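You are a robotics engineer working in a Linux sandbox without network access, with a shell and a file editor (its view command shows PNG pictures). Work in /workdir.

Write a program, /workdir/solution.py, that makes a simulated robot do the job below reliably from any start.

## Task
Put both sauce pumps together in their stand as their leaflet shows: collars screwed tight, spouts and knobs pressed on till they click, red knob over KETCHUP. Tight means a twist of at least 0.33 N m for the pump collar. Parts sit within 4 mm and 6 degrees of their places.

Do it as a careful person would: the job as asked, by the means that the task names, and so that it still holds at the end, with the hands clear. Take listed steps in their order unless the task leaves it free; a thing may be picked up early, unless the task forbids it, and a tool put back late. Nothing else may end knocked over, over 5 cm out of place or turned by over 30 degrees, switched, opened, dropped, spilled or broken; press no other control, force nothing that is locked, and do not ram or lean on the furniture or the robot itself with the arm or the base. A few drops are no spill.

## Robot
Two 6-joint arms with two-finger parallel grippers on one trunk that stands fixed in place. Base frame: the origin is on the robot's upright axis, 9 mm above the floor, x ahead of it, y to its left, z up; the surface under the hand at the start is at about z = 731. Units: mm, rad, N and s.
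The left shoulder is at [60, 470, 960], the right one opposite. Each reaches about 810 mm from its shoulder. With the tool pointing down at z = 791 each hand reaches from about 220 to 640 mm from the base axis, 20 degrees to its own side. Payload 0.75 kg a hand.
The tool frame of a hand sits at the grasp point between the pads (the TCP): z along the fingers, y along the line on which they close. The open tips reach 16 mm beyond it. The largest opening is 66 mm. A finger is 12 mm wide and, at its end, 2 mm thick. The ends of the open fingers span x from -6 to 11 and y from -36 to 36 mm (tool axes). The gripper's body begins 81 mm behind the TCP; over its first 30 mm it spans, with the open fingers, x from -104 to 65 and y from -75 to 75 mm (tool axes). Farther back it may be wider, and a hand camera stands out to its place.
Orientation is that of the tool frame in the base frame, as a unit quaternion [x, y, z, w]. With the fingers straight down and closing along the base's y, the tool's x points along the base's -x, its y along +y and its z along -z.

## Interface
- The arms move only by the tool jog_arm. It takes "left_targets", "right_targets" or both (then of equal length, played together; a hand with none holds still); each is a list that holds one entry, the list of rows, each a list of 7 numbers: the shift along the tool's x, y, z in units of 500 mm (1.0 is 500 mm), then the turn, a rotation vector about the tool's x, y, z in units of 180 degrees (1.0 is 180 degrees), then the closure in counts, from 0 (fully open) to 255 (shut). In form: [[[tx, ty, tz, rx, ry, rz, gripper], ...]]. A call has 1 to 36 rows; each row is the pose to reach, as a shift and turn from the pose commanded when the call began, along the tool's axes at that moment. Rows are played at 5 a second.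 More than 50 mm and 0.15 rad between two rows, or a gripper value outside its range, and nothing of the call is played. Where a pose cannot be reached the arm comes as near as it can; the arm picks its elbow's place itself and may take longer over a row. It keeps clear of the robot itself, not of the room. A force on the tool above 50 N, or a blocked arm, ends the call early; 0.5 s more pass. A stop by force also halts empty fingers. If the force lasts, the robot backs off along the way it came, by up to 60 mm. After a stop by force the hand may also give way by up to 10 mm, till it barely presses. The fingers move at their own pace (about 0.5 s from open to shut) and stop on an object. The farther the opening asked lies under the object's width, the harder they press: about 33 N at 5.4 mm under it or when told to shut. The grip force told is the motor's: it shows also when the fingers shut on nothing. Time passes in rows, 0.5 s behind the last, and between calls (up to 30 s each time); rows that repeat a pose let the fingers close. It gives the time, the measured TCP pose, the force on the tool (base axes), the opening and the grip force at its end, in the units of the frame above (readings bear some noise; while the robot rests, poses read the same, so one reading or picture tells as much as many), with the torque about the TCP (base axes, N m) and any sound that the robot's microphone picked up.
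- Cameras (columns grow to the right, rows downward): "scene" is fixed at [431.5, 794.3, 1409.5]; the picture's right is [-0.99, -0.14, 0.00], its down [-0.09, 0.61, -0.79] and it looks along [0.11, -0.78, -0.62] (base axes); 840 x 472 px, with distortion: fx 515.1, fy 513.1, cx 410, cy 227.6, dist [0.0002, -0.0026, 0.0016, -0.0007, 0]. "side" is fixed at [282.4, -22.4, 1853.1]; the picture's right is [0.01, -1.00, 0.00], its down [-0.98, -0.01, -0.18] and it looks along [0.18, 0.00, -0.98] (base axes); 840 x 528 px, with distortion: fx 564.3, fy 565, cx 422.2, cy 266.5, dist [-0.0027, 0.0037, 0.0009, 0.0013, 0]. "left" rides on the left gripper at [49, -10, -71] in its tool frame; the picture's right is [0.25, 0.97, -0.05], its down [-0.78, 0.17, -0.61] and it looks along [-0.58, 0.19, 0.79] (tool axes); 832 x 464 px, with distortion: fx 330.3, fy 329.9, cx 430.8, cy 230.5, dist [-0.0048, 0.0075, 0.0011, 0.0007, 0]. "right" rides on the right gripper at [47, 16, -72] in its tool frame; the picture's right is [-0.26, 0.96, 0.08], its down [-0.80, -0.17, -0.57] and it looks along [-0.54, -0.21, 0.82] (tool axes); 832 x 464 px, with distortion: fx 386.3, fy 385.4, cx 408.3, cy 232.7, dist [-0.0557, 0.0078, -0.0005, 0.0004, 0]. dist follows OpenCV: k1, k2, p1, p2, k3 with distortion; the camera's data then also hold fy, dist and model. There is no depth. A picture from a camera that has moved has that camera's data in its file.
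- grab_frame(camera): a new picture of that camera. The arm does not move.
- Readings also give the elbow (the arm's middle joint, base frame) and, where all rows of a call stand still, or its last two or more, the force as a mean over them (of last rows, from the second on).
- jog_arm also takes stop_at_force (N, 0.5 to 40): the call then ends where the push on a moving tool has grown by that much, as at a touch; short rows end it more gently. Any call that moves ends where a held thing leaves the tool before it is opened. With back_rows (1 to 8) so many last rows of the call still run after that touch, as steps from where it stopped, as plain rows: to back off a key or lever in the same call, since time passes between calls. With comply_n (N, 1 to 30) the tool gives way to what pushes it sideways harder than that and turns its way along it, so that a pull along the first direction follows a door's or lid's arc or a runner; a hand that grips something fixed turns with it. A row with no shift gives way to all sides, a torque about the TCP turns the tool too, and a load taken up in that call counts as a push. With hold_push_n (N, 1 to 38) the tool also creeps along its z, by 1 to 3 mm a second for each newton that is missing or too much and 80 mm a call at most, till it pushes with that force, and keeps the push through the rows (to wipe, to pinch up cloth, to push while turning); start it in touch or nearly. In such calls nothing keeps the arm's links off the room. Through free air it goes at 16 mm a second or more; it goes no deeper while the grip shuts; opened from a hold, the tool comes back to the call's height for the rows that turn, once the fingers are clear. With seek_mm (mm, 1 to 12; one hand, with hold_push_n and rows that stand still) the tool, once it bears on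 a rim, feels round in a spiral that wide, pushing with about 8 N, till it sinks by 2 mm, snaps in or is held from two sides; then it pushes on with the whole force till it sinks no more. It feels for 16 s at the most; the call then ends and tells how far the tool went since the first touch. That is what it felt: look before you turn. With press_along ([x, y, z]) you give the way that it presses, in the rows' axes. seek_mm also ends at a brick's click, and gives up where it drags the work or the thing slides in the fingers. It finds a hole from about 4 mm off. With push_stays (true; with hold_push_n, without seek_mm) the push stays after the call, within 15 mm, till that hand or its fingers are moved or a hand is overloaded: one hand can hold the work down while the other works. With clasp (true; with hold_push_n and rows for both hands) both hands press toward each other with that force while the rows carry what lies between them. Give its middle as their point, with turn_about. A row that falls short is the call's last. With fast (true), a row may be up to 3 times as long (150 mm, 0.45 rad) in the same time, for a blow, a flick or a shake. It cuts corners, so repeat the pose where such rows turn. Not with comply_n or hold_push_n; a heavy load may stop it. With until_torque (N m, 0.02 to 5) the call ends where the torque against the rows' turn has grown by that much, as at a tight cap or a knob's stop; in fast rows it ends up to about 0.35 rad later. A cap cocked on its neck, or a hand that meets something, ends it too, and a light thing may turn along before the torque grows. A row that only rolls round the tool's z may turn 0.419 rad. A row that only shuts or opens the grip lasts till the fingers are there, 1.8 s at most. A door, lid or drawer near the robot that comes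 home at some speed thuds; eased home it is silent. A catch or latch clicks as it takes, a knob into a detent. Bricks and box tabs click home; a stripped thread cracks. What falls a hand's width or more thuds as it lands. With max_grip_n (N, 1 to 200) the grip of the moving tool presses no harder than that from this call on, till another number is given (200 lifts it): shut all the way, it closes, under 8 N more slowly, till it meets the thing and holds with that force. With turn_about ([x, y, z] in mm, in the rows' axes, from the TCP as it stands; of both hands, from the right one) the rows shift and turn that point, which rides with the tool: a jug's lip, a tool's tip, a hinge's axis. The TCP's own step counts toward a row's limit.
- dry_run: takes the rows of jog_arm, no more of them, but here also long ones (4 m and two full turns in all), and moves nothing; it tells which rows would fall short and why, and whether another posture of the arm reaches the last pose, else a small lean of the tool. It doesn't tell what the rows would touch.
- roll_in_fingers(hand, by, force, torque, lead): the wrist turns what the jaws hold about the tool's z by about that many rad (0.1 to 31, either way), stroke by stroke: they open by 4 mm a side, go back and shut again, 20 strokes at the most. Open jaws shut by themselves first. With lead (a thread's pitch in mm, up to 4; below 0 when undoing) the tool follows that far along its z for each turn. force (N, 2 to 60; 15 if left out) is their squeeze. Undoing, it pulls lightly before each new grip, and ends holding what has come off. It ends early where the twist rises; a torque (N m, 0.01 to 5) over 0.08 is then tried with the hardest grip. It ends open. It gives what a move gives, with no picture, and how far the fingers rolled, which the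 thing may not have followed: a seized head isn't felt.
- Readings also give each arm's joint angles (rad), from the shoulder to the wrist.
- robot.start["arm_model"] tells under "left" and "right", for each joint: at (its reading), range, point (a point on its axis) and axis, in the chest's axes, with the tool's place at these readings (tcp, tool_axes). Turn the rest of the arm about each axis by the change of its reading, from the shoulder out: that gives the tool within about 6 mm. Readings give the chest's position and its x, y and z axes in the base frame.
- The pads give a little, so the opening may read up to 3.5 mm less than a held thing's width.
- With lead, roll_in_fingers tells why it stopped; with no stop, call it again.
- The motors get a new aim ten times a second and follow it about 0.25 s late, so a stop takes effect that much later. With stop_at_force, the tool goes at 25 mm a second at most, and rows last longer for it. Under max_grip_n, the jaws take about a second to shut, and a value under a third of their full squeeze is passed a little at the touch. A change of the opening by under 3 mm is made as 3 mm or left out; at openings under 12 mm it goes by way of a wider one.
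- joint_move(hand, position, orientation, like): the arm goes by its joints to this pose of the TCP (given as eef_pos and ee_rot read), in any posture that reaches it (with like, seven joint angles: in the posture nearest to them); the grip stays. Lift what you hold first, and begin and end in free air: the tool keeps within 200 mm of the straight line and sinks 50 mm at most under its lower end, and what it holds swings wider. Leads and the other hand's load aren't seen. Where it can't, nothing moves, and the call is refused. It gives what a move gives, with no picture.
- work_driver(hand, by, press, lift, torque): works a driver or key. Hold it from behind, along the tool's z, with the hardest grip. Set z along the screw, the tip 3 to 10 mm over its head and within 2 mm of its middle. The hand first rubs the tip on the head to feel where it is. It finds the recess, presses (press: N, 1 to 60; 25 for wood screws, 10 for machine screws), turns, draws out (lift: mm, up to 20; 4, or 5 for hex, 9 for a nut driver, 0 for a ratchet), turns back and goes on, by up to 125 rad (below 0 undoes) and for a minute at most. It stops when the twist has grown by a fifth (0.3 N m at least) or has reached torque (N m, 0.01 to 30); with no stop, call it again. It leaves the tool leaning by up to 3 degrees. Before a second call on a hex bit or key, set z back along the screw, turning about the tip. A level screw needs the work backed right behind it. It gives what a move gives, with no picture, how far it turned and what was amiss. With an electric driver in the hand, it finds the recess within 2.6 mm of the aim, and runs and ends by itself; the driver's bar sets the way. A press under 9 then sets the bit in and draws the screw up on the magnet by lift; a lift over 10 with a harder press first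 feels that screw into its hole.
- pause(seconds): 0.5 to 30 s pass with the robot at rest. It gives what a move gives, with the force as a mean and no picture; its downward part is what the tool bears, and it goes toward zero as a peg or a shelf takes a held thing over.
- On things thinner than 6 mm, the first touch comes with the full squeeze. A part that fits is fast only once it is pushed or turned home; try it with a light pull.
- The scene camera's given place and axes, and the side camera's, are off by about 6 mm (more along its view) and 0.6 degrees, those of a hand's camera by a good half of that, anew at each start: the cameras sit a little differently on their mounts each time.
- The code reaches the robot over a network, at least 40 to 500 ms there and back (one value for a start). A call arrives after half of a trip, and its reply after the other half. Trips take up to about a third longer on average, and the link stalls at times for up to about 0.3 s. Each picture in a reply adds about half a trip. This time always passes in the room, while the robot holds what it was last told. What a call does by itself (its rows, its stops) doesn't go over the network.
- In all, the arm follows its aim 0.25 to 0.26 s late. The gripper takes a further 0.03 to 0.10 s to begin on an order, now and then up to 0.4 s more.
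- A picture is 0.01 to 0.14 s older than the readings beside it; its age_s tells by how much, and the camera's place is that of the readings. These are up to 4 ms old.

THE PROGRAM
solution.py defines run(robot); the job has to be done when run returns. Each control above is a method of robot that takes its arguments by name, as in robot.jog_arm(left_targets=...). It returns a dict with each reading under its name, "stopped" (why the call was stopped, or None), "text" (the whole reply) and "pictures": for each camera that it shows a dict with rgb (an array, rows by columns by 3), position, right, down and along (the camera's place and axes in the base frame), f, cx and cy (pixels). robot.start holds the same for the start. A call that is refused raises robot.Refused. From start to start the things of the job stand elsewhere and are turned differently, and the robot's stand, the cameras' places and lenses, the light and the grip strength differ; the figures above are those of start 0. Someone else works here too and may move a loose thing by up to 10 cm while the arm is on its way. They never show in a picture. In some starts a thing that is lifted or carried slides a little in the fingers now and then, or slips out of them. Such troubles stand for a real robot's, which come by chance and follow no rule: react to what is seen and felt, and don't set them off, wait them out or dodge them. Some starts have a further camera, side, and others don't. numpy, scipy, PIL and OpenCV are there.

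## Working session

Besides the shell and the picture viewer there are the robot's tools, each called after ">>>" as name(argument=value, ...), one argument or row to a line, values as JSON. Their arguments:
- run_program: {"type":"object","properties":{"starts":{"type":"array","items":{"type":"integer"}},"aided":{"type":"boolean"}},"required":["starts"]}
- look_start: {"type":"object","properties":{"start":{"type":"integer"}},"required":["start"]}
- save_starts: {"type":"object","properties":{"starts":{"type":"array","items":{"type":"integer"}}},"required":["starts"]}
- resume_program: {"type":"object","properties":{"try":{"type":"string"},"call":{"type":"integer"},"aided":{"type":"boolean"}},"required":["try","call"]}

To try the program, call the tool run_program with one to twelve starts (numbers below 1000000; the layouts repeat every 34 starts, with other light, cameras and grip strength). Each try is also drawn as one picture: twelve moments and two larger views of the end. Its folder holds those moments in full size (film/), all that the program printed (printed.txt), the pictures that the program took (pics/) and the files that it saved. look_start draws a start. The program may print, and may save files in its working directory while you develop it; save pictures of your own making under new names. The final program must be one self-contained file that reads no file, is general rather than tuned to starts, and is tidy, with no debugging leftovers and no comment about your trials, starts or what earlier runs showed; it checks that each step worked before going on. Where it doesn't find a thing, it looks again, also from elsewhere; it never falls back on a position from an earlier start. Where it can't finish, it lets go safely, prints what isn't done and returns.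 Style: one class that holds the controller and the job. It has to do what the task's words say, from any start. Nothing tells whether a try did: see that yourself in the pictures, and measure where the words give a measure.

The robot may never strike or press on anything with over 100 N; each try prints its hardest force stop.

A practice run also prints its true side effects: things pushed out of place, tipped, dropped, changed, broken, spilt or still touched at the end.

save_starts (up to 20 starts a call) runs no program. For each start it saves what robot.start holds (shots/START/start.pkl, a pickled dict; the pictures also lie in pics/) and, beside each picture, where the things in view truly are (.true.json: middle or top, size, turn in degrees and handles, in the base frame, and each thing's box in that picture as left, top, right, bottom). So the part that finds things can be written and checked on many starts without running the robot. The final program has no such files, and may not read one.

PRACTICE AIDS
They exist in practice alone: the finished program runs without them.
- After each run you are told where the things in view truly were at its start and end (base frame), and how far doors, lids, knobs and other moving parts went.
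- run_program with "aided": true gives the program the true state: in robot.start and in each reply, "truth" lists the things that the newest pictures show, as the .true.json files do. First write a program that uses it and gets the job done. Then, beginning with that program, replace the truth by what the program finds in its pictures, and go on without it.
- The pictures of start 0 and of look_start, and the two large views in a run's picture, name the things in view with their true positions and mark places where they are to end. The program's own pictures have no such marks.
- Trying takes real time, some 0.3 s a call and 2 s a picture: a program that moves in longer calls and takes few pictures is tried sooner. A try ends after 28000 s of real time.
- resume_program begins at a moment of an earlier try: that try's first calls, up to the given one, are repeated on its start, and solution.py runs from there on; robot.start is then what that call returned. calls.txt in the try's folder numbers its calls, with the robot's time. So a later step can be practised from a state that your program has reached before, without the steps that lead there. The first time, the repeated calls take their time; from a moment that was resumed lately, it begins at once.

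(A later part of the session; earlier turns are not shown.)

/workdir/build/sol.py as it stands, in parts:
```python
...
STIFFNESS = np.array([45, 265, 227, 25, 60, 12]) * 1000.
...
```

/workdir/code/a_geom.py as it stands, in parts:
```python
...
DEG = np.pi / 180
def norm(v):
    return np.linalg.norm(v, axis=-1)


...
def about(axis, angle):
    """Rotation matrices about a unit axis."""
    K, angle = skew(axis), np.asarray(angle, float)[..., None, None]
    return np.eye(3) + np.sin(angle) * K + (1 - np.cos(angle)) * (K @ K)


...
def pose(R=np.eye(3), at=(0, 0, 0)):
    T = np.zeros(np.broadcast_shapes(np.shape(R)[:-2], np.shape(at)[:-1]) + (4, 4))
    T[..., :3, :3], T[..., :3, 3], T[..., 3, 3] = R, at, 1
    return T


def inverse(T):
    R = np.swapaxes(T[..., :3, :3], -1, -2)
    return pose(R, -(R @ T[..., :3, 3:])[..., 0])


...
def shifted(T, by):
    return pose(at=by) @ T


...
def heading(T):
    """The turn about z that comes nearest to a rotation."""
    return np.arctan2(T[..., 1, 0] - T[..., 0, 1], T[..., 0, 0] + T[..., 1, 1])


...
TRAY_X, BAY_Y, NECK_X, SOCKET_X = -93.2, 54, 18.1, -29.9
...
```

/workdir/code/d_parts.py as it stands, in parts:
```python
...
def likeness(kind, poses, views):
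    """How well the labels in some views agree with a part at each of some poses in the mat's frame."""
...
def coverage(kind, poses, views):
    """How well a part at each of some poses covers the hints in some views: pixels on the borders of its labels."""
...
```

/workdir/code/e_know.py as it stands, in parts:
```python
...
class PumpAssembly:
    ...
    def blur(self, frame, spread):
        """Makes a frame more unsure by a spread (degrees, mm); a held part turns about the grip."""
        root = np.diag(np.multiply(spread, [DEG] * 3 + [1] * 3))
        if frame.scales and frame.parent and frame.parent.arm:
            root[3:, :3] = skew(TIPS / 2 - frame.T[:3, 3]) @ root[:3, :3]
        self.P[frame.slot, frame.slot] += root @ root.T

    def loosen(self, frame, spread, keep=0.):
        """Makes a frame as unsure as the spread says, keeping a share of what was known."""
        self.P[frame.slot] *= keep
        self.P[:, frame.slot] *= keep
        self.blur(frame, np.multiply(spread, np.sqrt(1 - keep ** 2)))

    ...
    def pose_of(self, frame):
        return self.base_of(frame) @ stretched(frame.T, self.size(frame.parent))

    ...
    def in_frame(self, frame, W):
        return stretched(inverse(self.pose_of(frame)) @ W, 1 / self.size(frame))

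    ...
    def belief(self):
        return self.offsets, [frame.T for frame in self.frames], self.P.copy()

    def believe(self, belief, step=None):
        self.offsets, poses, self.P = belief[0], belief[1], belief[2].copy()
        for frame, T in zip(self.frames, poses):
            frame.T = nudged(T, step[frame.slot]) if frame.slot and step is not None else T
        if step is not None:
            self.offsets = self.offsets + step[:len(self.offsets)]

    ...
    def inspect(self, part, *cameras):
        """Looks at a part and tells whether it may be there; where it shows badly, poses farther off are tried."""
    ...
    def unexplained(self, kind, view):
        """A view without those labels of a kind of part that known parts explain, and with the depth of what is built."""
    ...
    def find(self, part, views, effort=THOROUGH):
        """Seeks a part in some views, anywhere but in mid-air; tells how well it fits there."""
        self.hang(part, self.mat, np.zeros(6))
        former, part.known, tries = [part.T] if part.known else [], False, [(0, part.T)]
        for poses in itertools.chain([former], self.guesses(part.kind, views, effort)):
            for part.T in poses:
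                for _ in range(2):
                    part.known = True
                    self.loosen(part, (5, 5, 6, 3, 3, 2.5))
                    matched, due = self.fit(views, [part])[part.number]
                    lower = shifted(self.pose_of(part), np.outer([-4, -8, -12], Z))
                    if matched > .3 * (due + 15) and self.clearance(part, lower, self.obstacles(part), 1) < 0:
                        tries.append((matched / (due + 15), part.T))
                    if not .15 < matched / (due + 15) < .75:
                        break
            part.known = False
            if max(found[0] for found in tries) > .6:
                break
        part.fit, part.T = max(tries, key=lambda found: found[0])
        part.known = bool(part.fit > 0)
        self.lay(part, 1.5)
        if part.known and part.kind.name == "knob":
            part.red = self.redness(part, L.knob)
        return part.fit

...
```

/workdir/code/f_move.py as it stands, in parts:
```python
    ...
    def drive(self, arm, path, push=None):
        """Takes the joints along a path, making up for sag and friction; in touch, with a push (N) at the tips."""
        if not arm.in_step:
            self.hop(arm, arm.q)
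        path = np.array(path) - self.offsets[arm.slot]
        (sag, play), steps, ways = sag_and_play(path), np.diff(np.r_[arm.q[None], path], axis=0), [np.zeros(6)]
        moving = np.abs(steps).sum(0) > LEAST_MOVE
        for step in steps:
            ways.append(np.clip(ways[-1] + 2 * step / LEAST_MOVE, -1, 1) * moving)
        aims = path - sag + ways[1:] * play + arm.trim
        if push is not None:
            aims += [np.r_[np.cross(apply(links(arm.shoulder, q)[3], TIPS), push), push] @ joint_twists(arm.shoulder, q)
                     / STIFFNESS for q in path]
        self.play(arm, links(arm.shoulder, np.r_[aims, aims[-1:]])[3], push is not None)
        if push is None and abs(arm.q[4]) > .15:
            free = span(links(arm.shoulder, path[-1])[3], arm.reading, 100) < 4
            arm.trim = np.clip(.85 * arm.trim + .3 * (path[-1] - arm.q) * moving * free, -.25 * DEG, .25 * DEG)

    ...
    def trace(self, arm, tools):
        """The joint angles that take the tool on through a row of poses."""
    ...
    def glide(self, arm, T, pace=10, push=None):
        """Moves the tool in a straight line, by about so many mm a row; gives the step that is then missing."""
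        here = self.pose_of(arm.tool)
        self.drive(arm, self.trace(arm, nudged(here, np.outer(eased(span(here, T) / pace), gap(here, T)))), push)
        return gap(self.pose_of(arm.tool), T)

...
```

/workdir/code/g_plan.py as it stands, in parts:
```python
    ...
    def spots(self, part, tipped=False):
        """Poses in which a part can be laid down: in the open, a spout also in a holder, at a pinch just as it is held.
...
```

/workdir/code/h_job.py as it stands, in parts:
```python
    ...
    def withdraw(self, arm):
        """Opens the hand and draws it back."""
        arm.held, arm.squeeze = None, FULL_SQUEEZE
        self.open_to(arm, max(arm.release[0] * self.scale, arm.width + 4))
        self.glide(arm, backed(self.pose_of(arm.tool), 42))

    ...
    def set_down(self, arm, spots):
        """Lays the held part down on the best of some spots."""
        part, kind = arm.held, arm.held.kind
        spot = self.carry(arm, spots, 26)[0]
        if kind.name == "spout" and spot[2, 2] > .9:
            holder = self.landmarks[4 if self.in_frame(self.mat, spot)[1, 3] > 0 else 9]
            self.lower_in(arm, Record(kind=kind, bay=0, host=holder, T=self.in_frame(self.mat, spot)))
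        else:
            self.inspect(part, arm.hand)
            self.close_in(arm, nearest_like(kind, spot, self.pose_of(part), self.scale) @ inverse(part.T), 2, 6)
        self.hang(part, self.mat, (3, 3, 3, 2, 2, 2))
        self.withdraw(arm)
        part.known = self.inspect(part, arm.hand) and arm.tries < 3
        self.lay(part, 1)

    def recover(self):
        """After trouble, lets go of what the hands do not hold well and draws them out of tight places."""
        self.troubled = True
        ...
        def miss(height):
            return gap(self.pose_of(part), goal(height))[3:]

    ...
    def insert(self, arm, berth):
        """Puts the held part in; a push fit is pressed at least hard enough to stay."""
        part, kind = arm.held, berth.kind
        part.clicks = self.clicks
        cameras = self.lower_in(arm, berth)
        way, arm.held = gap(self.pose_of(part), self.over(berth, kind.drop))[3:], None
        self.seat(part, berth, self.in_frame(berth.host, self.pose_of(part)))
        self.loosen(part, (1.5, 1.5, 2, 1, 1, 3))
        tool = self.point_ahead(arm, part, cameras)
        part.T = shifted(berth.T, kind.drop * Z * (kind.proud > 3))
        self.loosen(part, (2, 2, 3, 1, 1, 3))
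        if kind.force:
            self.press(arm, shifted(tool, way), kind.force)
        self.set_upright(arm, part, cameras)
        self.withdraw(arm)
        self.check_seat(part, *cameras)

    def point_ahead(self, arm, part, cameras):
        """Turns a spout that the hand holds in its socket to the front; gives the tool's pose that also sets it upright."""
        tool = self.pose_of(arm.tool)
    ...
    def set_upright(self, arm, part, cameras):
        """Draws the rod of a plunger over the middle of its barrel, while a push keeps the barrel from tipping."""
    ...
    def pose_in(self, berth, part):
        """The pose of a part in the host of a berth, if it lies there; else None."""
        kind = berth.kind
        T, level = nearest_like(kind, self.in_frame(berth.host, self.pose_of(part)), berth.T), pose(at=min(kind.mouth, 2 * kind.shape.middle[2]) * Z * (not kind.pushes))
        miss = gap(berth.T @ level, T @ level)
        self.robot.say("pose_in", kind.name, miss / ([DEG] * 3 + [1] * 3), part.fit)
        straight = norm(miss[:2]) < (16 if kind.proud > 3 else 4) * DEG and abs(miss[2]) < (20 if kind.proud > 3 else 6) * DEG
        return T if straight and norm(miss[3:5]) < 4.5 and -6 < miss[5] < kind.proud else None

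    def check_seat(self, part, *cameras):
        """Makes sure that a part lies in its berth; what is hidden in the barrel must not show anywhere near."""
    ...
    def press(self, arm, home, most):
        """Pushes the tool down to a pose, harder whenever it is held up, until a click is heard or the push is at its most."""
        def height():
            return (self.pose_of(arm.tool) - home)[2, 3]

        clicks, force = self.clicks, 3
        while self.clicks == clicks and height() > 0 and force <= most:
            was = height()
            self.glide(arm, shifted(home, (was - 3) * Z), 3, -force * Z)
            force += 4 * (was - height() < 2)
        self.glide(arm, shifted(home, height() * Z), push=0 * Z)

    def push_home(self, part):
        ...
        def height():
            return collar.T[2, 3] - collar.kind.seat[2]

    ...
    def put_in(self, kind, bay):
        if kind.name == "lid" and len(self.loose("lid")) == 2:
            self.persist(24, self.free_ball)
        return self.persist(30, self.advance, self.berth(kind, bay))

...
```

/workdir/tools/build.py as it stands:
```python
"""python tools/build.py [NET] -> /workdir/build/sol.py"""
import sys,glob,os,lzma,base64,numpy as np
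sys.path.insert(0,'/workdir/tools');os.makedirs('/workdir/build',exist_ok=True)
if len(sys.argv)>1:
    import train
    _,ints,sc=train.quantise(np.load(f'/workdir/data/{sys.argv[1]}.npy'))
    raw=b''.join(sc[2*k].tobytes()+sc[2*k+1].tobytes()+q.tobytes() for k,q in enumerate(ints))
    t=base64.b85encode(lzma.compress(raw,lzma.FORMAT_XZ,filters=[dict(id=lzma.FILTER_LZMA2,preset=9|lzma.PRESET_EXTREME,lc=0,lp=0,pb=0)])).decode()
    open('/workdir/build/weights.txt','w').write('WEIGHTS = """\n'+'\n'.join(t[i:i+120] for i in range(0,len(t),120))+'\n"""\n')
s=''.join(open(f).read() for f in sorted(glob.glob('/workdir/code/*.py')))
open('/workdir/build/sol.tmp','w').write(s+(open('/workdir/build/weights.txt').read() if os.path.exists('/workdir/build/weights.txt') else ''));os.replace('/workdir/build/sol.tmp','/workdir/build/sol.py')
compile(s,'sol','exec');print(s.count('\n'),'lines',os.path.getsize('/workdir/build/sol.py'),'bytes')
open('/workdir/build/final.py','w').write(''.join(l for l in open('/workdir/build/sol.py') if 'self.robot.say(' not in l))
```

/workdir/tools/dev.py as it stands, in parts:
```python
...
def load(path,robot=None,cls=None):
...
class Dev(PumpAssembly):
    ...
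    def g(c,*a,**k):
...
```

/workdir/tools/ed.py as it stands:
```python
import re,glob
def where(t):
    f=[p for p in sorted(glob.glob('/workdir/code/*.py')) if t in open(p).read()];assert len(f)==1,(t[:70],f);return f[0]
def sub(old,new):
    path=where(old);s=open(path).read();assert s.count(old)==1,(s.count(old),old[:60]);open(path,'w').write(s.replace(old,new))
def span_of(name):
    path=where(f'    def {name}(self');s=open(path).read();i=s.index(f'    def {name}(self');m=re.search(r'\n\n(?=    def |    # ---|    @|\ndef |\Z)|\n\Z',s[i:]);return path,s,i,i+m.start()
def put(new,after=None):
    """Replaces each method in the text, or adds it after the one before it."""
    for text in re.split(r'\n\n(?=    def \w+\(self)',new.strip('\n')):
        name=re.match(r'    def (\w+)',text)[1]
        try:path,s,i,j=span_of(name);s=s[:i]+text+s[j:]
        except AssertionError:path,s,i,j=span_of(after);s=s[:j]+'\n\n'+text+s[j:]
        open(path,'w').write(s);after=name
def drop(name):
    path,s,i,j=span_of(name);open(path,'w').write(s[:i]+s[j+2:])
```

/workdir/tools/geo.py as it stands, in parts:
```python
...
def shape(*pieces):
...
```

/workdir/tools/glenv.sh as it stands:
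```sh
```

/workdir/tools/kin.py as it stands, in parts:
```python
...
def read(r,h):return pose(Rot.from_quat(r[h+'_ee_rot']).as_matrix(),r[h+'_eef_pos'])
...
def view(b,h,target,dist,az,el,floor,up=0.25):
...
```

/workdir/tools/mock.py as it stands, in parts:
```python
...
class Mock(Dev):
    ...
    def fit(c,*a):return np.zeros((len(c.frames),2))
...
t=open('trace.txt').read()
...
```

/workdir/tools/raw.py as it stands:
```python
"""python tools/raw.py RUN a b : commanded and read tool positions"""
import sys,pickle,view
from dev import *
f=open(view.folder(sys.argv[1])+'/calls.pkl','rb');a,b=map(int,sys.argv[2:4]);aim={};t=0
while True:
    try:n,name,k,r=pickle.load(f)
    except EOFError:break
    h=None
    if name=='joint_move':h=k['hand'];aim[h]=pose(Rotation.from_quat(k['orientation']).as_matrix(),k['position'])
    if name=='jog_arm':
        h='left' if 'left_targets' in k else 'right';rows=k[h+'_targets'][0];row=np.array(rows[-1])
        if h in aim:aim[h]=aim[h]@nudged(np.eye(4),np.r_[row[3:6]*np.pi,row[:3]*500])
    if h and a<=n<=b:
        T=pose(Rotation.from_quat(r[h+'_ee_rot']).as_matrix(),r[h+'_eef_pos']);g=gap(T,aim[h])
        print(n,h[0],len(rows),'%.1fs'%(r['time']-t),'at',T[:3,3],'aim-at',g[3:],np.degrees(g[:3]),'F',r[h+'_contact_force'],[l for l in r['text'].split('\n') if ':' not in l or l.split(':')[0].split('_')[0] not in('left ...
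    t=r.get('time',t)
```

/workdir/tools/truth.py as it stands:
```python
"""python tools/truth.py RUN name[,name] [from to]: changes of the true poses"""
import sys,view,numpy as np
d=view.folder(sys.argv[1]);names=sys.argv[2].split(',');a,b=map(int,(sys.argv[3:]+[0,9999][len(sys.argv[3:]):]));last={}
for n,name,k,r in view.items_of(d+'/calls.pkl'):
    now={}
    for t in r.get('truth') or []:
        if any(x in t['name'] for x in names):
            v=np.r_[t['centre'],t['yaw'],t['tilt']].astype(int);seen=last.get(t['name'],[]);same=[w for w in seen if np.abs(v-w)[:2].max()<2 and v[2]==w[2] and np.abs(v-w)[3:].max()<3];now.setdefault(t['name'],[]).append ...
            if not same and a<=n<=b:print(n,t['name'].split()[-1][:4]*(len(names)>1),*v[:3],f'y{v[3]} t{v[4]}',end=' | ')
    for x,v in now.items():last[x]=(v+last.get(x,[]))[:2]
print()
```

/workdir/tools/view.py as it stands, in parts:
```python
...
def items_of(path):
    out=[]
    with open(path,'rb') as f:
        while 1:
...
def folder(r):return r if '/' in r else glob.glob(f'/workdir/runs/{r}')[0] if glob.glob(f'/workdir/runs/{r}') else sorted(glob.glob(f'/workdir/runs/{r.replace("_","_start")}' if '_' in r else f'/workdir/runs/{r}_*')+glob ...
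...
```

```bash
cd /workdir && . tools/env.sh && ts_ 028_182 564 632 112 | grep -v "^[0-9]* open_to\|xx [gp]" | sed -E 's/ t[0-9]+ a-?[0-9]+//' | head -90; python tools/truth.py 028_182 plunger 564 713 | cut -c1-1500
```

```text
564 glide L [497.5 248. 848.7] err [-0.2 -1.2 -1.1] F [-0.9 -0.4 -4.9] w 10.2
565 look L stand 0.79 plu34:0.97 held [501.8 246.7 782.9] tilt 0.2 yaw -1.8
565 insert L plunger#-1
567 hop L [520.5 -0.9 990.4] err [3.6 14.6 -3.5] 
571 look L R stand 0.81 plu34:0.86 held [562.3 -32.5 889.3] tilt 0.6 yaw -25.0
572 glide L [556.5 -32.5 944.4] err [1.3 1. 0.5] F [0.9 -1.1 2.4] w 10.2
573 glide L [556.5 -32.5 944.4] err [0. 0.3 -3.1] F [2.7 -4.1 -1.4] w 10.2
574 glide L [556.5 -32.5 944.4] err [-0.1 0.1 1. ] F [3.2 -3.9 -3.9] w 10.2
576 look L R stand 0.80 plu34:0.78 held [560.1 -34.5 880.3] tilt 0.1 yaw -25.6
577 glide L [556.4 -32.5 933.7] err [0. 0.6 3.7] F [-6.1 9.2 3.4] w 10.2
577 wiggle L [556.1 -32.6 933.7]
578 press L [555.6 -32.3 933.6] 35
579 glide L [555.6 -32.3 934.7] err [0.5 -0.5 2.7] F [5.1 -5.7 2.1] w 10.2
580 glide L [555.6 -32.3 934.4] err [0.7 -1. -0.2] F [-2. 2.7 11.1] w 10.2
581 glide L [555.6 -32.3 931.2] err [0.7 -0.8 3.3] F [5.6 -8.3 6.2] w 10.2
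582 glide L [555.6 -32.3 931.5] err [0.8 -0.1 2.6] F [6.1 -8.3 9.6] w 10.2
583 glide L [555.6 -32.3 931.1] err [-0.1 -0.1 1.4] F [3.8 -3.5 11.1] w 10.2
584 glide L [555.6 -32.3 932.6] err [-0.3 -0.3 1.9] F [-0.5 1.5 -1.5] w 10.2 [0. 0. 0.]
586 look L R stand 0.76 bar29:0.30 bar30:0.54 plu34:0.69 held [560.2 -34.8 869.5] tilt 1.0 yaw -25.4
586 press L [555.3 -32.2 904.9] 35
587 glide L [555.3 -32.2 931.4] err [0.5 -0.9 0.7] F [2.7 -4.2 8. ] w 10.2
588 glide L [555.3 -32.2 929.1] err [0.5 -0.6 3. ] F [-2.7 2.4 3.8] w 10.2
589 glide L [555.3 -32.2 929.1] err [0.8 -0.6 2.8] F [4.2 -6. 9.4] w 10.2
590 glide L [555.3 -32.2 928.9] err [0.2 -0.8 2.5] F [-2.9 3.7 13.9] w 10.2
591 glide L [555.3 -32.2 928.4] err [0. -1. -1.7] F [-3.4 3.3 17. ] w 10.2
592 glide L [555.3 -32.2 923.6] err [-0.4 -0.1 3.3] F [6.4 -8.7 12.8] w 10.2
593 glide L [555.3 -32.2 924. ] err [-0.5 -0.1 -8.8] F [2.3 -2.7 18.8] w 10.2
594 glide L [555.3 -32.2 912.1] err [-0.8 0.4 2.4] F [5.2 -7. 16.3] w 10.2
595 glide L [555.3 -32.2 911.5] err [-1.7 1. -8.4] F [-0.8 -0.6 22.1] w 10.4
596 glide L [555.3 -32.2 903. ] err [0.8 -1.3 7.4] F [-3.3 4. -0.9] w 10.4 [0. 0. 0.]
598 look L R stand 0.73 bar29:0.07 plu34:0.38
598 set_upright [-0.8 0.9 -0. ] 0.38461538461538464
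600 glide L [540. -26.3 948.7] err [1.4 -1.4 -1.5] F [8.1 -11.8 -2. ] w 29.4
600 check_seat plunger#34 L right
602 look L R stand 0.83 plu34:0.62
602 pose_in plunger [-0.9 -1.4 -0. -0.2 0.3 5.9] 0.6229508196721312
602 real 33.9
602 push_home plunger#34
602 park left
605 look R stand 0.73 plu34:0.64
606 glide R [555.2 -38.1 931.5] err [0.4 -0.1 0.3] F [-4.2 -3.5 0.4] w 29.7
607 look R stand 0.76 plu34:0.56
608 glide R [558.9 -35.9 916.1] err [1. 0.2 -1.7] F [-9.1 -8.4 -0.8] w 29.7
609 glide R [558.9 -35.9 916.1] err [0.1 -0.8 -2. ] F [4.9 3.6 -3. ] w 29.7
610 glide R [558.9 -35.9 916.1] err [0.2 -0. 0.8] F [6.9 6.2 -0.9] w 29.7
611 press R [558.2 -36.9 902.8] 43
612 glide R [558.2 -36.9 913.8] err [0.6 0.3 2.6] F [-3.3 -3.5 7.6] w 10.4
613 glide R [558.2 -36.9 913.4] err [0.8 0.5 2.8] F [-0.7 -1.2 13.5] w 10.4
614 glide R [558.2 -36.9 913.2] err [0.8 0.6 2.9] F [-1.2 -1.1 13.7] w 10.4
615 glide R [558.2 -36.9 913.1] err [0.8 0.5 2.8] F [6.3 5.8 21.6] w 10.4
616 glide R [558.2 -36.9 912.9] err [0.8 0.4 3. ] F [2.9 1.3 21.6] w 10.4
617 glide R [558.2 -36.9 912.9] err [0.9 0.4 2.6] F [-1.5 -1.2 28.2] w 10.4
618 glide R [558.2 -36.9 912.5] err [0.7 0.1 3. ] F [8.3 7.6 27.6] w 10.4
619 glide R [558.2 -36.9 912.5] err [0.3 -1.1 2.4] F [-0.2 0.4 32.5] w 10.4
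620 glide R [558.2 -36.9 911.9] err [-1.2 -2. 2.3] F [-11.6 -10.4 33.5] w 10.4
621 hop R [556.6 -39. 915.6] err [-7.4 -2.3 -2.3] 
622 glide R [558.2 -36.9 911.2] err [-4.3 -3.1 2. ] F [0.8 1.7 41.4] w 10.4
623 hop R [553.1 -39.9 915. ] err [-7.7 -2.3 -1.9] 
624 !! stopped in row 6 (right hand): the force on the tool passed its limit at 50 N (the readings are from afte
624 recover
626 hop R [551.9 -40.4 913.9] err [-6.7 -2.9 -3.4] 
627 glide R [542.7 -45.1 954.4] err [-0.9 0.2 0.2] F [0.2 0.6 -3.9] w 29.4
627 real 36.0
627 push_home plunger#34
629 look R stand 0.68 bar29:0.36 bar30:0.52 plu34:0.29
629 refit plunger#34 0.65 [567.1 -33.4 843.7] tilt 16.4 yaw 3.9
629 xx approach RuntimeError('the plunger has moved')
629 recover
629 real 36.1
629 push_home plunger#34
631 look R stand 0.76 bar30:0.60 plu34:0.68
632 glide R [547.7 -41.3 925.9] err [-0.6 1.7 1.5] F [-10.9 -8.2 -2.1] w 29.4
564  512 245 819 y139 t0 | 566  546 99 977 y120 t23 | 567  532 -13 963 y104 t19 | 568  571 -34 925 y115 t1 | 572  571 -35 916 y115 t1 | 573  569 -36 912 y115 t1 | 574  570 -36 916 y115 t0 | 577  570 -35 909 y115 t1 | 580  570 -36 906 y115 t1 | 583  569 -35 904 y115 t1 | 584  569 -36 906 y115 t1 | 587  569 -36 904 y115 t1 | 591  569 -36 899 y115 t1 | 593  568 -34 887 y115 t1 | 595  567 -34 875 y115 t1 | 596  570 -37 882 y114 t2 | 599  570 -37 876 y115 t1 | 612  570 -37 875 y115 t1 | 620  568 -39 875 y115 t3 | 622  566 -40 874 y116 t6 | 623  566 -39 875 y116 t6 | 624  566 -39 875 y116 t9 | 639  566 -39 874 y116 t10 | 648  564 -40 874 y116 t11 | 649  564 -40 875 y116 t10 | 650  567 -39 874 y116 t11 | 652  569 -37 874 y116 t9 | 653  570 -35 875 y115 t7 | 656  570 -34 885 y114 t7 | 658  569 -35 875 y114 t7 | 659  571 -33 885 y112 t5 | 661  569 -36 875 y112 t5 | 662  571 -34 880 y112 t6 | 663  571 -34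 875 y112 t5 | 673  571 -35 906 y112 t7 | 675  569 -35 922 y112 t7 | 676  575 -37 923 y95 t10 | 681  575 -36 912 y95 t10 | 683  574 -35 915 y95 t10 | 684  574 -35 912 y95 t10 | 686  574 -35 911 y95 t10 | 687  573 -35 902 y95 t10 | 690  572 -37 898 y95 t10 | 691  572 -37 894 y95 t10 | 692  571 -38 883 y95 t11 | 693  571 -38 878 y95 t11 | 694  574 -36 875 y95 t9 | 699  574 -37 877 y95 t10 | 701  574 -36 876 y95 t10 | 702  570 -40 875 y95 t9 | 703  572 -39 883 y95 t9 | 706  567 -42 875 y96 t4 | 707  567 -42 878 y96 t4 | 710  567 -42 875 y96 t4 | 
```

```bash
cd /workdir && . tools/env.sh && cat code/b_sight.py | sed -n 1,107p | grep -n "ALIKE\|^L = \|LABELS" ; grep -n -A8 "^ALIKE\|^L = " code/*.py | cut -d- -f3- | head -30; cat tools/treal.py; cat > /tmp/a.py <<'E'
from dev import *
import view
for run in sys.argv[1:]:
    c=load(sorted(glob.glob(view.folder(run)+'/state_*put_in.pkl'))[0]);o=[]
    for p in c.parts[1:]:
        if p.shape in('pan','grate','jar','collar') and p.known:
            p.known=False;vs=[c.unexplained(p.kind,v) for v in c.views];p.known=True
            m=pose(at=p.kind.shape.middle);F=p.T@m@pose(about(Y,np.pi))@inverse(m);P=np.array([p.T,F] if p.T[2,2]>0 else [F,p.T])
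            s=likeness(p.kind,P,vs)+coverage(p.kind,P,vs);f=[];b=c.belief();up=p.T[2,2]>0
            for p.T in P:
                c.loosen(p,(5,5,6,3,3,2.5));m_,d_=c.fit(c.views,[p])[p.number];f.append(m_/(d_+15));c.believe(b)
            o.append(f"{p.shape[:3]}{'' if up else '!'} s{s[0]:.1f}/{s[1]:.1f} f{f[0]:.2f}/{f[1]:.2f}")
    print(run,' '.join(o))
E
python /tmp/a.py 028_182 028_202 028_173 028_193 027_171 027_172 027_174 027_175
```

```text
16:    for rows, columns in shapes + [(32, len(LABELS))]:
95:    found = ALIKE[labels_at(view, points)]
96:    beyond = ALIKE[labels_at(view, points[:, 1:] + edge.normal[:, None] * 1.5 / view.focal)]
code/a_geom.py:123:L = Record(**{name: number for number, name in enumerate(LABELS)})
code/a_geom.py:124:ALIKE = np.where(np.isin(np.arange(256), [L.tube, L.hub, L.plug]), L.rod, np.arange(256))
code/a_geom.py:125:ALIKE[[L.knob_top, L.stem]] = L.knob


def loft(rings, labels):
    """Vertices, faces and face labels of the skin over a row of closed rings."""
    rings = np.asarray(rings, float)
    count, n, _ = rings.shape
    a = np.arange((count - 1) * n)
    b = a - a % n + (a + 1) % n
"""python tools/treal.py RUN:kind:N,N[+N,N..] ... : find a kind in stored looks with the built net"""
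import dev,view,sys
from dev import *
def setup(run,ns,kind,K={},at=None):
    d=view.folder(run);ks=[k for k in K.setdefault(run,None) or K.__setitem__(run,view.items_of(d+'/looks.pkl')) or K[run] if k['n'] in ns]
    st=sorted(glob.glob(d+'/state_*.pkl'));c=load(([s for s in st if int(s.split('state_')[1][:4])<=min(ns)] or st[:1])[-1]);c.robot=Record(say=lambda *a:0);c.views=[]
    for k in ks:
        rgb=np.ascontiguousarray(view.image(d,k)[...,::-1]);C=k['C'];q=round(np.arctan2(C[2,0],-C[2,1])/(90*DEG));l=np.rot90(segment(c.net,np.rot90(rgb,q)),-q);m=[f for f in k['frames'] if f[0]=='mat'][0];p=k['pic']
        c.views.append(Record(rgb=rgb,labels=np.pad(np.where(l==L.mustard,L.ketchup,l)[3:-3,3:-3],3,constant_values=BEYOND),focal=p['f'],centre=np.array([p['cx'],p['cy']]),moves=-1,depth=np.broadcast_to(1e4,l.shape),camera=Record(parent=c.mat,T=stretched(inverse(m[1])@C,1/m[2]),slot=None,arm=None)))
    ps=[p for p in c.parts if p.shape==kind];return c,min(ps,key=lambda p:(p.bay is not None,at is not None and norm(c.pose_of(p)[:3,3]-at)>70,p.known,p.fit or 0)),ks
if __name__=='__main__':
  for a in sys.argv[1:]:
    run,kind,sets=a.split(':')
    for s in sets.split('+'):
        c,p,ks=setup(run,[int(n) for n in s.split(',')],kind);p.known=False;c.find(p,c.views);at=apply(scaled(c.pose_of(p),c.scale),p.kind.shape.middle)
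        t=min([t for k in ks for t in k['truth'] or [] if t['name'].split()[-1]==kind],key=lambda t:norm(at-t['centre']),default=None)
        print(run,kind,s,f'fit {p.fit:.2f}',at,f'tilt {np.degrees(np.arccos(p.T[2,2].clip(-1,1))):.0f} flat {p.flat}','| true',t and (np.array(t['centre']),t['tilt']),flush=True)
028_182 pan! s10.6/9.7 f0.80/0.89 gra s10.5/7.9 f0.79/0.41 jar s11.9/10.4 f0.78/0.82 jar s12.5/11.6 f0.70/0.70 col s16.0/11.7 f0.77/0.38 col s15.3/11.7 f0.74/0.34
028_202 pan s13.4/11.4 f0.90/0.92 gra s10.6/8.2 f0.75/0.28 jar s10.5/10.3 f0.85/0.84 jar s11.8/10.8 f0.83/0.73 col s13.4/10.2 f0.79/0.37 col s14.3/11.1 f0.69/0.39
028_173 pan s14.3/12.1 f0.87/0.91 gra s14.1/11.5 f0.87/0.28 jar s13.9/12.8 f0.81/0.75 jar s13.5/12.4 f0.81/0.76 col s14.0/10.5 f0.77/0.38 col s11.0/8.9 f0.71/0.34
028_193 pan s18.5/15.5 f0.87/0.94 gra s11.9/9.1 f0.76/0.35 jar s13.1/12.2 f0.85/0.77 jar s11.7/10.7 f0.88/0.80 col s16.0/12.1 f0.73/0.40 col s13.5/10.5 f0.74/0.33
027_171 pan s12.2/10.1 f0.85/0.88 gra s14.4/11.1 f0.87/0.27 jar s11.4/10.6 f0.84/0.81 jar s10.1/9.3 f0.82/0.79 col s10.6/7.9 f0.83/0.29 col s10.4/7.1 f0.78/0.32
027_172 pan s16.7/14.1 f0.85/0.94 gra s15.9/11.9 f0.71/0.26 jar s14.5/13.5 f0.79/0.71 jar s13.9/13.2 f0.83/0.79 col s12.8/9.9 f0.81/0.33 col s10.8/8.0 f0.74/0.35
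027_174 pan s15.2/13.0 f0.86/0.91 gra s15.0/11.5 f0.72/0.22 jar s13.2/12.2 f0.84/0.75 jar s12.2/11.5 f0.83/0.77 col s14.8/11.6 f0.78/0.40 col s16.6/12.9 f0.75/0.38
027_175 pan s13.5/11.6 f0.85/0.91 gra s14.1/11.0 f0.79/0.28 jar s12.3/11.5 f0.85/0.82 jar s13.1/12.2 f0.86/0.82 col s13.1/10.3 f0.80/0.37 col s14.2/10.8 f0.75/0.30
```

```bash
cd /workdir && . tools/env.sh && cat > /tmp/a.py <<'E'
import re,glob
o={}
for f in sorted(glob.glob('runs/02[4-8]*/trace.txt')):
    L=open(f).read().split('\n');kind='';prev=None
    for l in L:
        if ' put_in ' in l:kind=l.split()[3]
        if ' glide ' in l and 'err' in l:
            v=[[float(x) for x in g.split()] for g in re.findall(r'\[([^\]]*)\]',l)]
            if len(v)==5 and v[4]==[0,0,0] and prev:o.setdefault(kind,[]).append((prev[3][2],prev[1][2],v[1][2]))
            prev=v
for k,v in o.items():print(k,' '.join(f'{a:.0f}{"!" if b<-2 else ""}:{c:.0f}' for a,b,c in sorted(v)))
E
python /tmp/a.py; python tools/raw.py 028_182 594 599 | cut -c1-120
```

```text
plunger 3:0 4:-0 5!:0 7!:-0 8:0 8!:-0 8!:-0 8:1 8!:0 9!:1 10!:-0 10:0 11:2 11:0 11:1 11:0 12!:0 12:0 13!:0 14:1 14!:0 14!:-0 15!:1 15!:1 16:0 16:3 17!:1 17!:0 18!:0 18!:0 19:0 20!:0 21!:1 22:1 22!:7 22!:0 23!:-0 23:0 24!:1 24!:2 28:1 29!:2 30!:1 30:1 34!:1 36!:1 40:2
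knob -1!:0 0!:0 1!:0 1!:-1 1:0 2!:0 2!:0 2:0 2!:0 3!:0 3!:1 3!:-0 3:-0 3!:-0 4:0 5:0 6!:0 7:2 8:1 12:1 14:1 16:1 16:3 16!:1 18:1 19!:2 20:1 20:1 20:1 21:2 22:1 24:2 24:3 24:1 25:2 25:1 29:3 29:2
spout 0!:0 0!:0 1!:0 1:0 4!:0 4!:0 4!:0 4!:0 5!:-0 5!:0 6!:0 6!:0 7:1 8:0 10:1 11:1 11:3 11:0 12:1 12:0 12:1 13:0 14:0 17:0 17:0 20:0 20:0 21:0 21:0 26:1 28:0 28:-0 28:3 29:0 30:1 32:2 33:-0 38:2 38:3 42:1 43:1 47:2
594 l 3 1.2s at [548.6 -49.4 922.5] aim-at [ -5.5   8.  -31.9] [2.3 2.7 0.8] F [5.2, -7.0, 16.3] ["left joints allow a t
595 l 3 1.2s at [547.7 -48.9 910.9] aim-at [ -6.3  14.5 -54.4] [4.3 4.2 1.2] F [-0.8, -0.6, 22.1] ["left joints allow a 
596 l 4 1.4s at [549.9 -51.2 918.4] aim-at [ 2.7  0.5 23.7] [-1.9 -1.8  0.1] F [-3.3, 4.0, -0.9] ["left joints allow a t
599 l 2 2.7s at [550.  -51.5 918.6] aim-at [ 2.6  0.8 23.5] [-1.9 -1.7  0.1] F [-2.5, 2.2, -0.3] ["left joints allow a t
```

```bash
cd /workdir && . tools/env.sh && python - <<'E'
from ed import *
sub("""        part.fit, part.T = max(tries, key=lambda found: found[0])
""","""        part.fit, part.T = max(tries, key=lambda found: found[0] - .18 * (found[1][2, 2] < -.5))
""")
sub('''        """Seeks a part in some views, anywhere but in mid-air; tells how well it fits there."""
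''','''        """Seeks a part in some views, anywhere but in mid-air; tells how well it fits there.

        A hollow part has the same outline upside down, so that is believed only if it fits much better.
        """
''')
sub("""                     / STIFFNESS for q in path]
""","""                     / STIFFNESS for q, push in zip(path, np.broadcast_to(push, (len(path), 3)))]
""")
sub("""        self.glide(arm, shifted(home, height() * Z), push=0 * Z)
""","""        easing = np.outer(np.r_[force - 8:0:-5, 0, 0], -Z)
        self.drive(arm, self.trace(arm, [shifted(home, height() * Z)] * len(easing)), easing)
""")
sub("""        self.set_upright(arm, part, cameras)
        self.withdraw(arm)
        self.check_seat(part, *cameras)

    def point_ahead""","""        self.set_upright(arm, part, cameras)
        self.withdraw(arm)
        self.blur(part, (0, 0, 0, 0, 0, 4 * (kind.name == "plunger")))
        self.check_seat(part, *cameras)

    def point_ahead""")
sub("""        self.withdraw(arm)
        part.known = self.inspect(part, arm.hand) and arm.tries < 3
""","""        self.withdraw(arm)
        if (kind.rests[:, 2, :3] @ spot[2, :3]).max() < .95:
            part.known = False
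            return self.glide(arm, shifted(self.pose_of(arm.tool), 1.2 * kind.shape.radius * Z), 7)
        part.known = self.inspect(part, arm.hand) and arm.tries < 3
""")
sub('''        """Lays the held part down on the best of some spots."""''','''        """Lays the held part down on the best of some spots; the hand rises out of the way of a part that is to topple."""''')
E
python tools/build.py; ts_ 028_173 862 926 120 | grep -v "^[0-9]* open_to" | sed -E 's/ F \[[^]]*\]//' | head -75;python tools/truth.py 028_173 spout 850 926 | cut -c1-900
```

```text
2196 lines 675722 bytes
862 glide R [568.4 22.8 897.1] t92 a55 err [0.9 1.6 6.8] w 7.6
862 wiggle R [568. 22.4 898.9] t93 a55
865 look R L stand 0.68 lid27:0.36 spo32:0.52 col35:0.50 kno40:0.45 held [597.1 30.2 847.7] tilt 0.5 yaw -2.8
867 look R L stand 0.68 jar25:0.05 lid27:0.40 spo32:0.51 kno40:0.42
867 point_ahead -2.9 [-1.7 0.2] 0.514018691588785
868 glide R [568.2 19.7 895.4] t94 a57 err [-0.9 0.8 -1.1] w 7.6
870 look R L stand 0.65 lid27:0.22 spo32:0.52 col35:0.56 kno40:0.39
870 point_ahead 0.9 [-3. -0.5] 0.5225225225225225
870 press R [568.5 20.5 890.3] t96 a56 7
871 glide R [568.5 20.5 891.1] t96 a56 err [0.3 -0.6 1. ] w 7.6
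872 glide R [568.5 20.5 889. ] t96 a56 err [0.1 -0.3 2.8] w 7.6
873 glide R [568.5 20.5 888.8] t96 a56 err [0.4 -0. 2.5] w 7.6
874 glide R [568.5 20.5 891.3] t96 a56 err [0.6 -0.1 1.3] w 7.6 [0. 0. 0.]
876 glide R [543.4 -12.7 889.4] t95 a56 err [0.5 -0.9 1. ] w 21.6
876 check_seat spout#32 R left
878 look R L stand 0.71 jar25:0.48 lid27:0.52 lid28:0.46 spo32:0.66
878 pose_in spout [-0. -4.5 -1.5 0.2 -0.8 1.9] 0.6559139784946236
878 real 77.7
878 push_home spout#32
878 park right
880 hop R [593.8 -267.6 1028.6] t59 a19 err [-1.4 12.8 -1.9] 
883 look L stand 0.77 lid27:0.59 spo32:0.75
884 glide L [585.6 30.8 908.5] t44 a-2 err [0.2 -0.9 -0.5] w 19.9
885 look L stand 0.74 sta1:0.46 spo32:0.80
886 glide L [591.2 30.4 893.8] t45 a-3 err [-0.7 -0. 1.6] w 19.9
890 look L R stand 0.73 jar25:0.34 spo32:0.67
890 point_ahead -4.1 [-0.1 -4.5] 0.6704545454545454
891 glide L [593.8 30.1 895.5] t40 a1 err [-0.4 0.8 10.9] w 7.8
893 look L R stand 0.62 lid27:0.30 spo32:0.15 col35:0.50 kno40:0.48
893 refit spout#32 0.60 [595. 30.4 855.7] tilt 1.3 yaw 1.7
893 point_ahead 0.5 [-0.2 -1.4] 0.5959595959595959
893 press L [593.8 30.8 883.6] t39 a1 43
893 xx glide RuntimeError('the L arm does not reach that far')
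893 xx press RuntimeError('the L arm does not reach that far')
893 xx push_home RuntimeError('the L arm does not reach that far')
893 recover
895 glide L [577.9 30.8 929.8] t40 a1 err [0.6 2.2 -6. ] w 19.9
895 real 78.8
895 push_home spout#32
895 park right
898 look L stand 0.70 lid27:0.58 spo32:0.08
898 refit spout#32 0.46 [597.7 34.8 847.7] tilt 12.1 yaw 1.6
898 xx approach RuntimeError('the spout has moved')
898 xx push_home RuntimeError('the spout has moved')
898 recover
898 real 79.0
898 push_home spout#32
900 look L stand 0.79 spo32:0.43
900 refit spout#32 0.69 [593.2 31.1 847.7] tilt 9.1 yaw 4.2
901 glide L [576.5 30.4 911.4] t49 a4 err [-1. -1.6 -1.9] w 19.9
902 look L stand 0.71 lid27:0.57 lid28:0.48 spo32:0.68
903 glide L [586.5 31.1 895.3] t47 a3 err [1.5 1.4 -1.6] w 19.9
904 glide L [586.5 31.1 895.3] t47 a3 err [1.8 -1.2 8.7] w 19.9
904 xx approach RuntimeError('the way to the spout is blocked')
904 xx push_home RuntimeError('the way to the spout is blocked')
904 recover
905 glide L [580.3 29.6 922.3] t47 a3 err [0.9 0.9 0.4] w 19.9
905 real 79.1
905 push_home spout#32
907 look L stand 0.77 spo32:0.65
908 glide L [579.9 30.9 910.2] t47 a3 err [0.7 0.4 0.4] w 19.9
909 look L stand 0.73 spo32:0.74
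910 glide L [586.6 31.3 895.4] t47 a3 err [0.8 -0.9 0.2] w 19.9
914 look L R stand 0.77 spo32:0.61
914 point_ahead -0.6 [0.9 -5.7] 0.6105263157894737
914 press L [591.9 31. 885.6] t41 a2 43
915 glide L [591.9 31. 892.7] t41 a2 err [0.6 -0.1 3.3] w 7.8
916 glide L [591.9 31. 893. ] t41 a2 err [1. -0.3 2.9] w 7.8
917 glide L [591.9 31. 892.9] t41 a2 err [0.4 0.9 2.5] w 7.8
918 glide L [591.9 31. 892.4] t41 a2 err [1. -0. 3.] w 7.8
919 glide L [591.9 31. 892.4] t41 a2 err [0.5 0.2 3.2] w 7.8
920 glide L [591.9 31. 892.6] t41 a2 err [-0.4 1.2 2.6] w 7.8
921 !! None heard: snap
921 glide L [591.9 31. 892.2] t41 a2 err [0.3 1.2 1.5] w 7.8
922 glide L [591.9 31. 893.6] t41 a2 err [0.3 1.3 -0.1] w 7.8 [0. 0. 0.]
852  573 29 884 y-92 t7 | 853  572 30 883 y-92 t6 | 854  570 29 883 y-91 t6 | 859  572 28 886 y-91 t7 | 862  574 30 883 y-91 t5 | 863  572 28 875 y-91 t5 | 868  571 27 874 y-89 t4 | 871  573 27 872 y-90 t2 | 874  573 28 873 y-90 t2 | 875  571 29 869 y-93 t5 | 891  570 28 882 y-89 t2 | 894  569 28 869 y-88 t5 | 915  571 29 871 y-89 t0 | 920  569 30 871 y-89 t1 | 921  570 30 870 y-89 t1 | 
```

```bash
cd /workdir && . tools/env.sh && cat > tools/finals.py <<'E'
"""python tools/finals.py GLOB.. : offsets of seated parts at the end (estimate), and true pan/grate offsets"""
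from dev import *
import view
for d in sum((sorted(glob.glob('runs/'+g+'*')) for g in sys.argv[1:]),[]):
    f=glob.glob(d+'/state_*end.pkl')
    if not f:continue
    c=load(f[0]);o=[]
    if ('grate',0) not in c.seated:continue
    first={l.split()[3]:l.split('[')[1].split(']')[0].split()[3:5] for l in open(d+'/trace.txt') if ' pose_in ' in l}
    for k in('pan','grate'):
        p=c.seated[k,0];o.append(f"{k} {' '.join(first[k])} -> {(p.T[:3,3]-p.kind.seat)[:2]}")
    g=c.in_frame(c.stand,c.pose_of(p))[:2,3]-(TRAY_X,0)
    w=max((norm((p.T[:3,3]-p.kind.seat*[1,p.bay,1])[:2]),p.shape) for p in c.seated.values() if p.shape not in LONG) if len(c.seated)>2 else (0,'')
    print(d[5:8],d[14:],*o,'in stand',g,f'{norm(g):.1f} | {w[1]} {w[0]:.1f} stand',c.stand.T[:2,3],round(heading(c.stand.T)/DEG,1))
E
python tools/finals.py 024 025 026 027 028 | sed -E 's/ +/ /g;s/\[ /[/g'; grep -n '"pan"\|"grate"\|"stand"' -A3 code/a_geom.py | cut -c1-190 | head -40
```

```text
024 137 pan -0.3 -0.6 -> [-0.8 -1.2] grate -2. -0.8 -> [-1.4 -0.7] in stand [-2.1 -1.9] 2.9 | jar 3.0 stand [0.4 0.9] -0.2
024 139 pan 0.6 0.3 -> [-0.2 -0.8] grate -1.7 -0.3 -> [-1. 0.1] in stand [-1.2 -0.7] 1.4 | jar 1.8 stand [-1. -0.3] -0.4
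024 145 pan -0.3 0.3 -> [-0.1 0.1] grate -0. -0.7 -> [0.5 -1.2] in stand [0.5 -1.1] 1.2 | jar 2.6 stand [0.1 -0.1] 0.1
024 148 pan 1.1 -0.4 -> [-0.3 0.1] grate -1.6 0.4 -> [-0.8 0.2] in stand [-1.1 0.3] 1.1 | jar 1.7 stand [0.2 -0.2] -0.0
025 151 pan -0.6 1. -> [-0.7 1.2] grate -2.1 -0.3 -> [-1.4 -0.7] in stand [-2.1 0.5] 2.2 | jar 3.3 stand [0.5 0.2] -0.1
025 153 pan -0.7 0.2 -> [-0.5 -0.5] grate -2.1 0.5 -> [-1.2 0.6] in stand [-1.7 0.1] 1.7 | jar 3.0 stand [0.9 -0.2] 0.0
026 149 pan -0.2 -0.7 -> [-0.2 -1. ] grate -0.9 -0.5 -> [-0. -0.] in stand [-0.1 -1. ] 1.0 | jar 3.8 stand [0.5 0.3] 0.2
026 153 pan -0.1 0.4 -> [-0.3 -0.7] grate -1.6 0. -> [-0.6 0.6] in stand [-0.9 -0.1] 0.9 | lid 2.1 stand [1. -0.] 0.0
026 166 pan -0.2 -0.1 -> [0.9 -1.6] grate 0.1 -0.2 -> [0.6 0.3] in stand [1.6 -1.3] 2.1 | lid 0.9 stand [0.4 -0.2] 0.1
027 171 pan 0.2 0.1 -> [-0.3 0. ] grate 0.2 0.5 -> [0.7 0.4] in stand [0.5 0.4] 0.7 | lid 1.3 stand [1.2 -0.2] 0.2
027 172 pan 0.2 0.2 -> [-0.3 0.5] grate -1.1 1.4 -> [-0.7 0.9] in stand [-0.9 1.4] 1.7 | jar 1.3 stand [0.5 -0.1] -0.0
027 174 pan 0.3 0. -> [0.2 -1. ] grate 0.4 -0.6 -> [0.6 -0.5] in stand [1. -1.4] 1.8 | lid 1.4 stand [0.7 0. ] 0.2
027 175 pan 0. -0.7 -> [0.5 -0.7] grate 1.8 -3.2 -> [1.4 -2.7] in stand [2. -3.4] 3.9 | jar 1.4 stand [0.5 0.5] -0.1
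028 173 pan 0.4 -0.6 -> [0.5 -1.4] grate -0.5 -0.2 -> [-0.1 0.3] in stand [0.4 -1.2] 1.2 | jar 2.3 stand [0.2 -0.2] -0.7
028 182 pan 0.6 0.2 -> [-0.2 -0.3] grate -1.5 -0.6 -> [-0.7 -1. ] in stand [-0.9 -1.3] 1.6 | jar 3.0 stand [0.2 -0.1] 0.1
028 193 pan 0. -0.5 -> [-0.5 -0.6] grate -2.2 0.3 -> [-1.4 -0.1] in stand [-1.9 -0.7] 2.0 | barrel 1.4 stand [0.7 -0. ] 0.2
028 202 pan 0.2 -0.5 -> [0.7 -0. ] grate 0.3 -1.1 -> [1.4 -1.7] in stand [2.2 -1.7] 2.8 | jar 2.8 stand [0.2 -0.6] 0.0
223:    "stand": stand_pieces(),
224-    **{f"holder{number}": holder_pieces(*holder) for number, holder in enumerate(HOLDERS)},
225:    "pan": [lathe([(None, 0), (3.5, 0), (4.5, 1), (5, 13.4), (4.4, 14), (2.2, 14), (2, 3), (None, 3)],
226-                  [L.pan] * 5 + [L.pan_in] * 2, half=(21.5, 95), n=16)],
227:    "grate": [box(-21.5, 21.5, -94.5, 94.5, 13.5, 16, [L.grate_side, L.grate_side, L.grate]),
228-              box(-21.5, -19, -94.5, 94.5, 0, 13.5, L.grate_side), box(19, 21.5, -94.5, 94.5, 0, 13.5, L.grate_side)],
229-    "jar": [lathe([(None, 0), (5.6, 0), (6.6, 1), (7, 91.4), (6.4, 92), (4.6, 92), (4.2, 3), (None, 3)],
230-                  [L.jar] * 5 + [L.jar_in] * 2, half=(43, 38), n=20)],
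```

```bash
cd /workdir && . tools/env.sh && grep -n "BAY_Y.*=" code/a_geom.py; grep -n -A22 "^def stand_pieces" code/a_geom.py | cut -d- -f2- | cut -c1-170; cat > /tmp/a.py <<'E'
from dev import *
import view
for d in sorted(glob.glob('runs/02[4-8]*')):
    f=glob.glob(d+'/state_*end.pkl');c=load(f[0])
    if len(c.seated)<16:continue
    for n,name,k,r in view.items_of(d+'/calls.pkl'):
        if r.get('truth'):
            T=r['truth'];g=lambda s:[t for t in T if s in t['name']]
            if len(g('jar'))==2 and g('pan') and g('grate') and len(g('lid'))==2:last=T
    T=last;S=c.pose_of(c.stand)[:3,:3];p=np.array(g('pan')[0]['centre']);rel=lambda t:(S.T@(t['centre']-p))[:2]
    print(d[5:8],d[14:],f'{c.scale:.3f}','grate',rel(g('grate')[0]),'jars',*[rel(t)-c.scale*np.array([-TRAY_X,np.sign(rel(t)[1])*BAY_Y]) for t in g('jar')],'yaw',[int((t['yaw']-heading(c.pose_of(c.stand))/DEG+45.5)%90-45) for t in g('jar')+g('lid')+g('spout')])
print(T[0])
E
python /tmp/a.py
```

```text
217:TRAY_X, BAY_Y, NECK_X, SOCKET_X = -93.2, 54, 18.1, -29.9
182:def stand_pieces():
    def ring(x, y0, y1, z):
        return [(x, max(y0, y1), z), (-x, max(y0, y1), z), (-x, min(y0, y1), z), (x, min(y0, y1), z)]

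    pieces = [lathe([(0, 8.1), (0, 84.2)], L.wall, half=(59.4, 111.8), n=4), box(-124.6, 59.4, -111.8, 111.8, 0, 8.1, L.wall),
              lathe([(0, 8.1), (0, 11.5), (-2.9, 11.5), (-2.9, 8.2), (None, 8.2)], [L.wall] * 2 + [L.tray] * 2,
                    (TRAY_X, 0), (31.6, 107), 4)]
    for side, label in ((1, L.ketchup), (-1, L.mustard)):
        y = side * BAY_Y
        rings = [ring(59.4, 0, side * 111.8, 84.2), ring(52.3, y - 47.2, y + 47.2, 84.2),
                 ring(52.3, y - 47.2, y + 47.2, 8.2), ring(0, y, y, 8.2)]
        pieces += [loft(rings, [L.rim, L.well, L.well]), box(-59.9, -59.4, y - 40.1, y + 40.1, 45.5, 75.9, label)]
    return pieces


def finger_pieces():
    """The finger on the tool's +y side, with its pad at y = 0."""
    def ring(points, y):
        x, z = np.array(points).T
        y = np.interp(z, [-64, -39.5, 16.7], y)
        return np.c_[x, y, z + .109 * y]

    edge = [(-1.8, 16.7), (8.3, 16.7), (18.9, -38.8), (25.5, -45.7), (26.5, -47.6), (29.3, -54.9), (28.3, -59.9),
024 137 0.957 grate [-1. -1.] jars [0.8 1.2] [ 0.7 -0.5] yaw [0, -1, 0, -1, 0]
024 139 0.936 grate [-0.  0.] jars [0.6 1.4] [-1.  -0.5] yaw [-1, 0, -1, 0, 0, 31]
024 145 0.942 grate [ 1. -1.] jars [-1.2 -1.9] [-0.2 -0.2] yaw [0, -1, 0, -1, -1, 2]
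025 151 0.935 grate [-1.9 -1.1] jars [-0.2 -2.4] [-2.2 -3.8] yaw [-1, 0, -2, 0, 0]
026 149 0.962 grate [0. 0.] jars [-0.6  3.2] [-0.6 -0. ] yaw [0, 0, 0, 0, -1]
026 153 0.931 grate [-1.  1.] jars [0.2 2.1] [0.3 1.7] yaw [-1, -1, -1, -2, 16, 0]
028 173 0.935 grate [-1.  0.] jars [-2.5  3.1] [-1.6 -0. ] yaw [0, -1, 0, -3, 0]
028 182 0.980 grate [-0.1 -1. ] jars [-0.8  2.4] [1.1 1.8] yaw [0, 0, 0, 0, 0]
028 193 0.939 grate [-1.  -0.1] jars [0.4 1.9] [0.9 2. ] yaw [-1, 0, -2, -1, 0]
028 202 0.992 grate [ 2.2 -2.9] jars [-3.   2.5] [0.5 0.7] yaw [1, 0, 1, -1, 1]
{'name': 'drip pan', 'centre': [464.0, -16.0, 758.0], 'size': [199.0, 53.0, 14.0], 'yaw': 87.0, 'tilt': 0, 'foot_top_z': [751.0, 765.0]}
```

```bash
cd /workdir && . tools/env.sh && python - <<'E'
from ed import *
sub("norm(miss[3:5]) < 4.5 and","norm(miss[3:5]) < (3.4 if kind.name == \"pan\" else 4.5) and")
E
python tools/build.py; waittrain; tail -1 /tmp/train11.log
```

```text
2196 lines 675755 bytes
33808 [0.6273 0.4502] 8488
```

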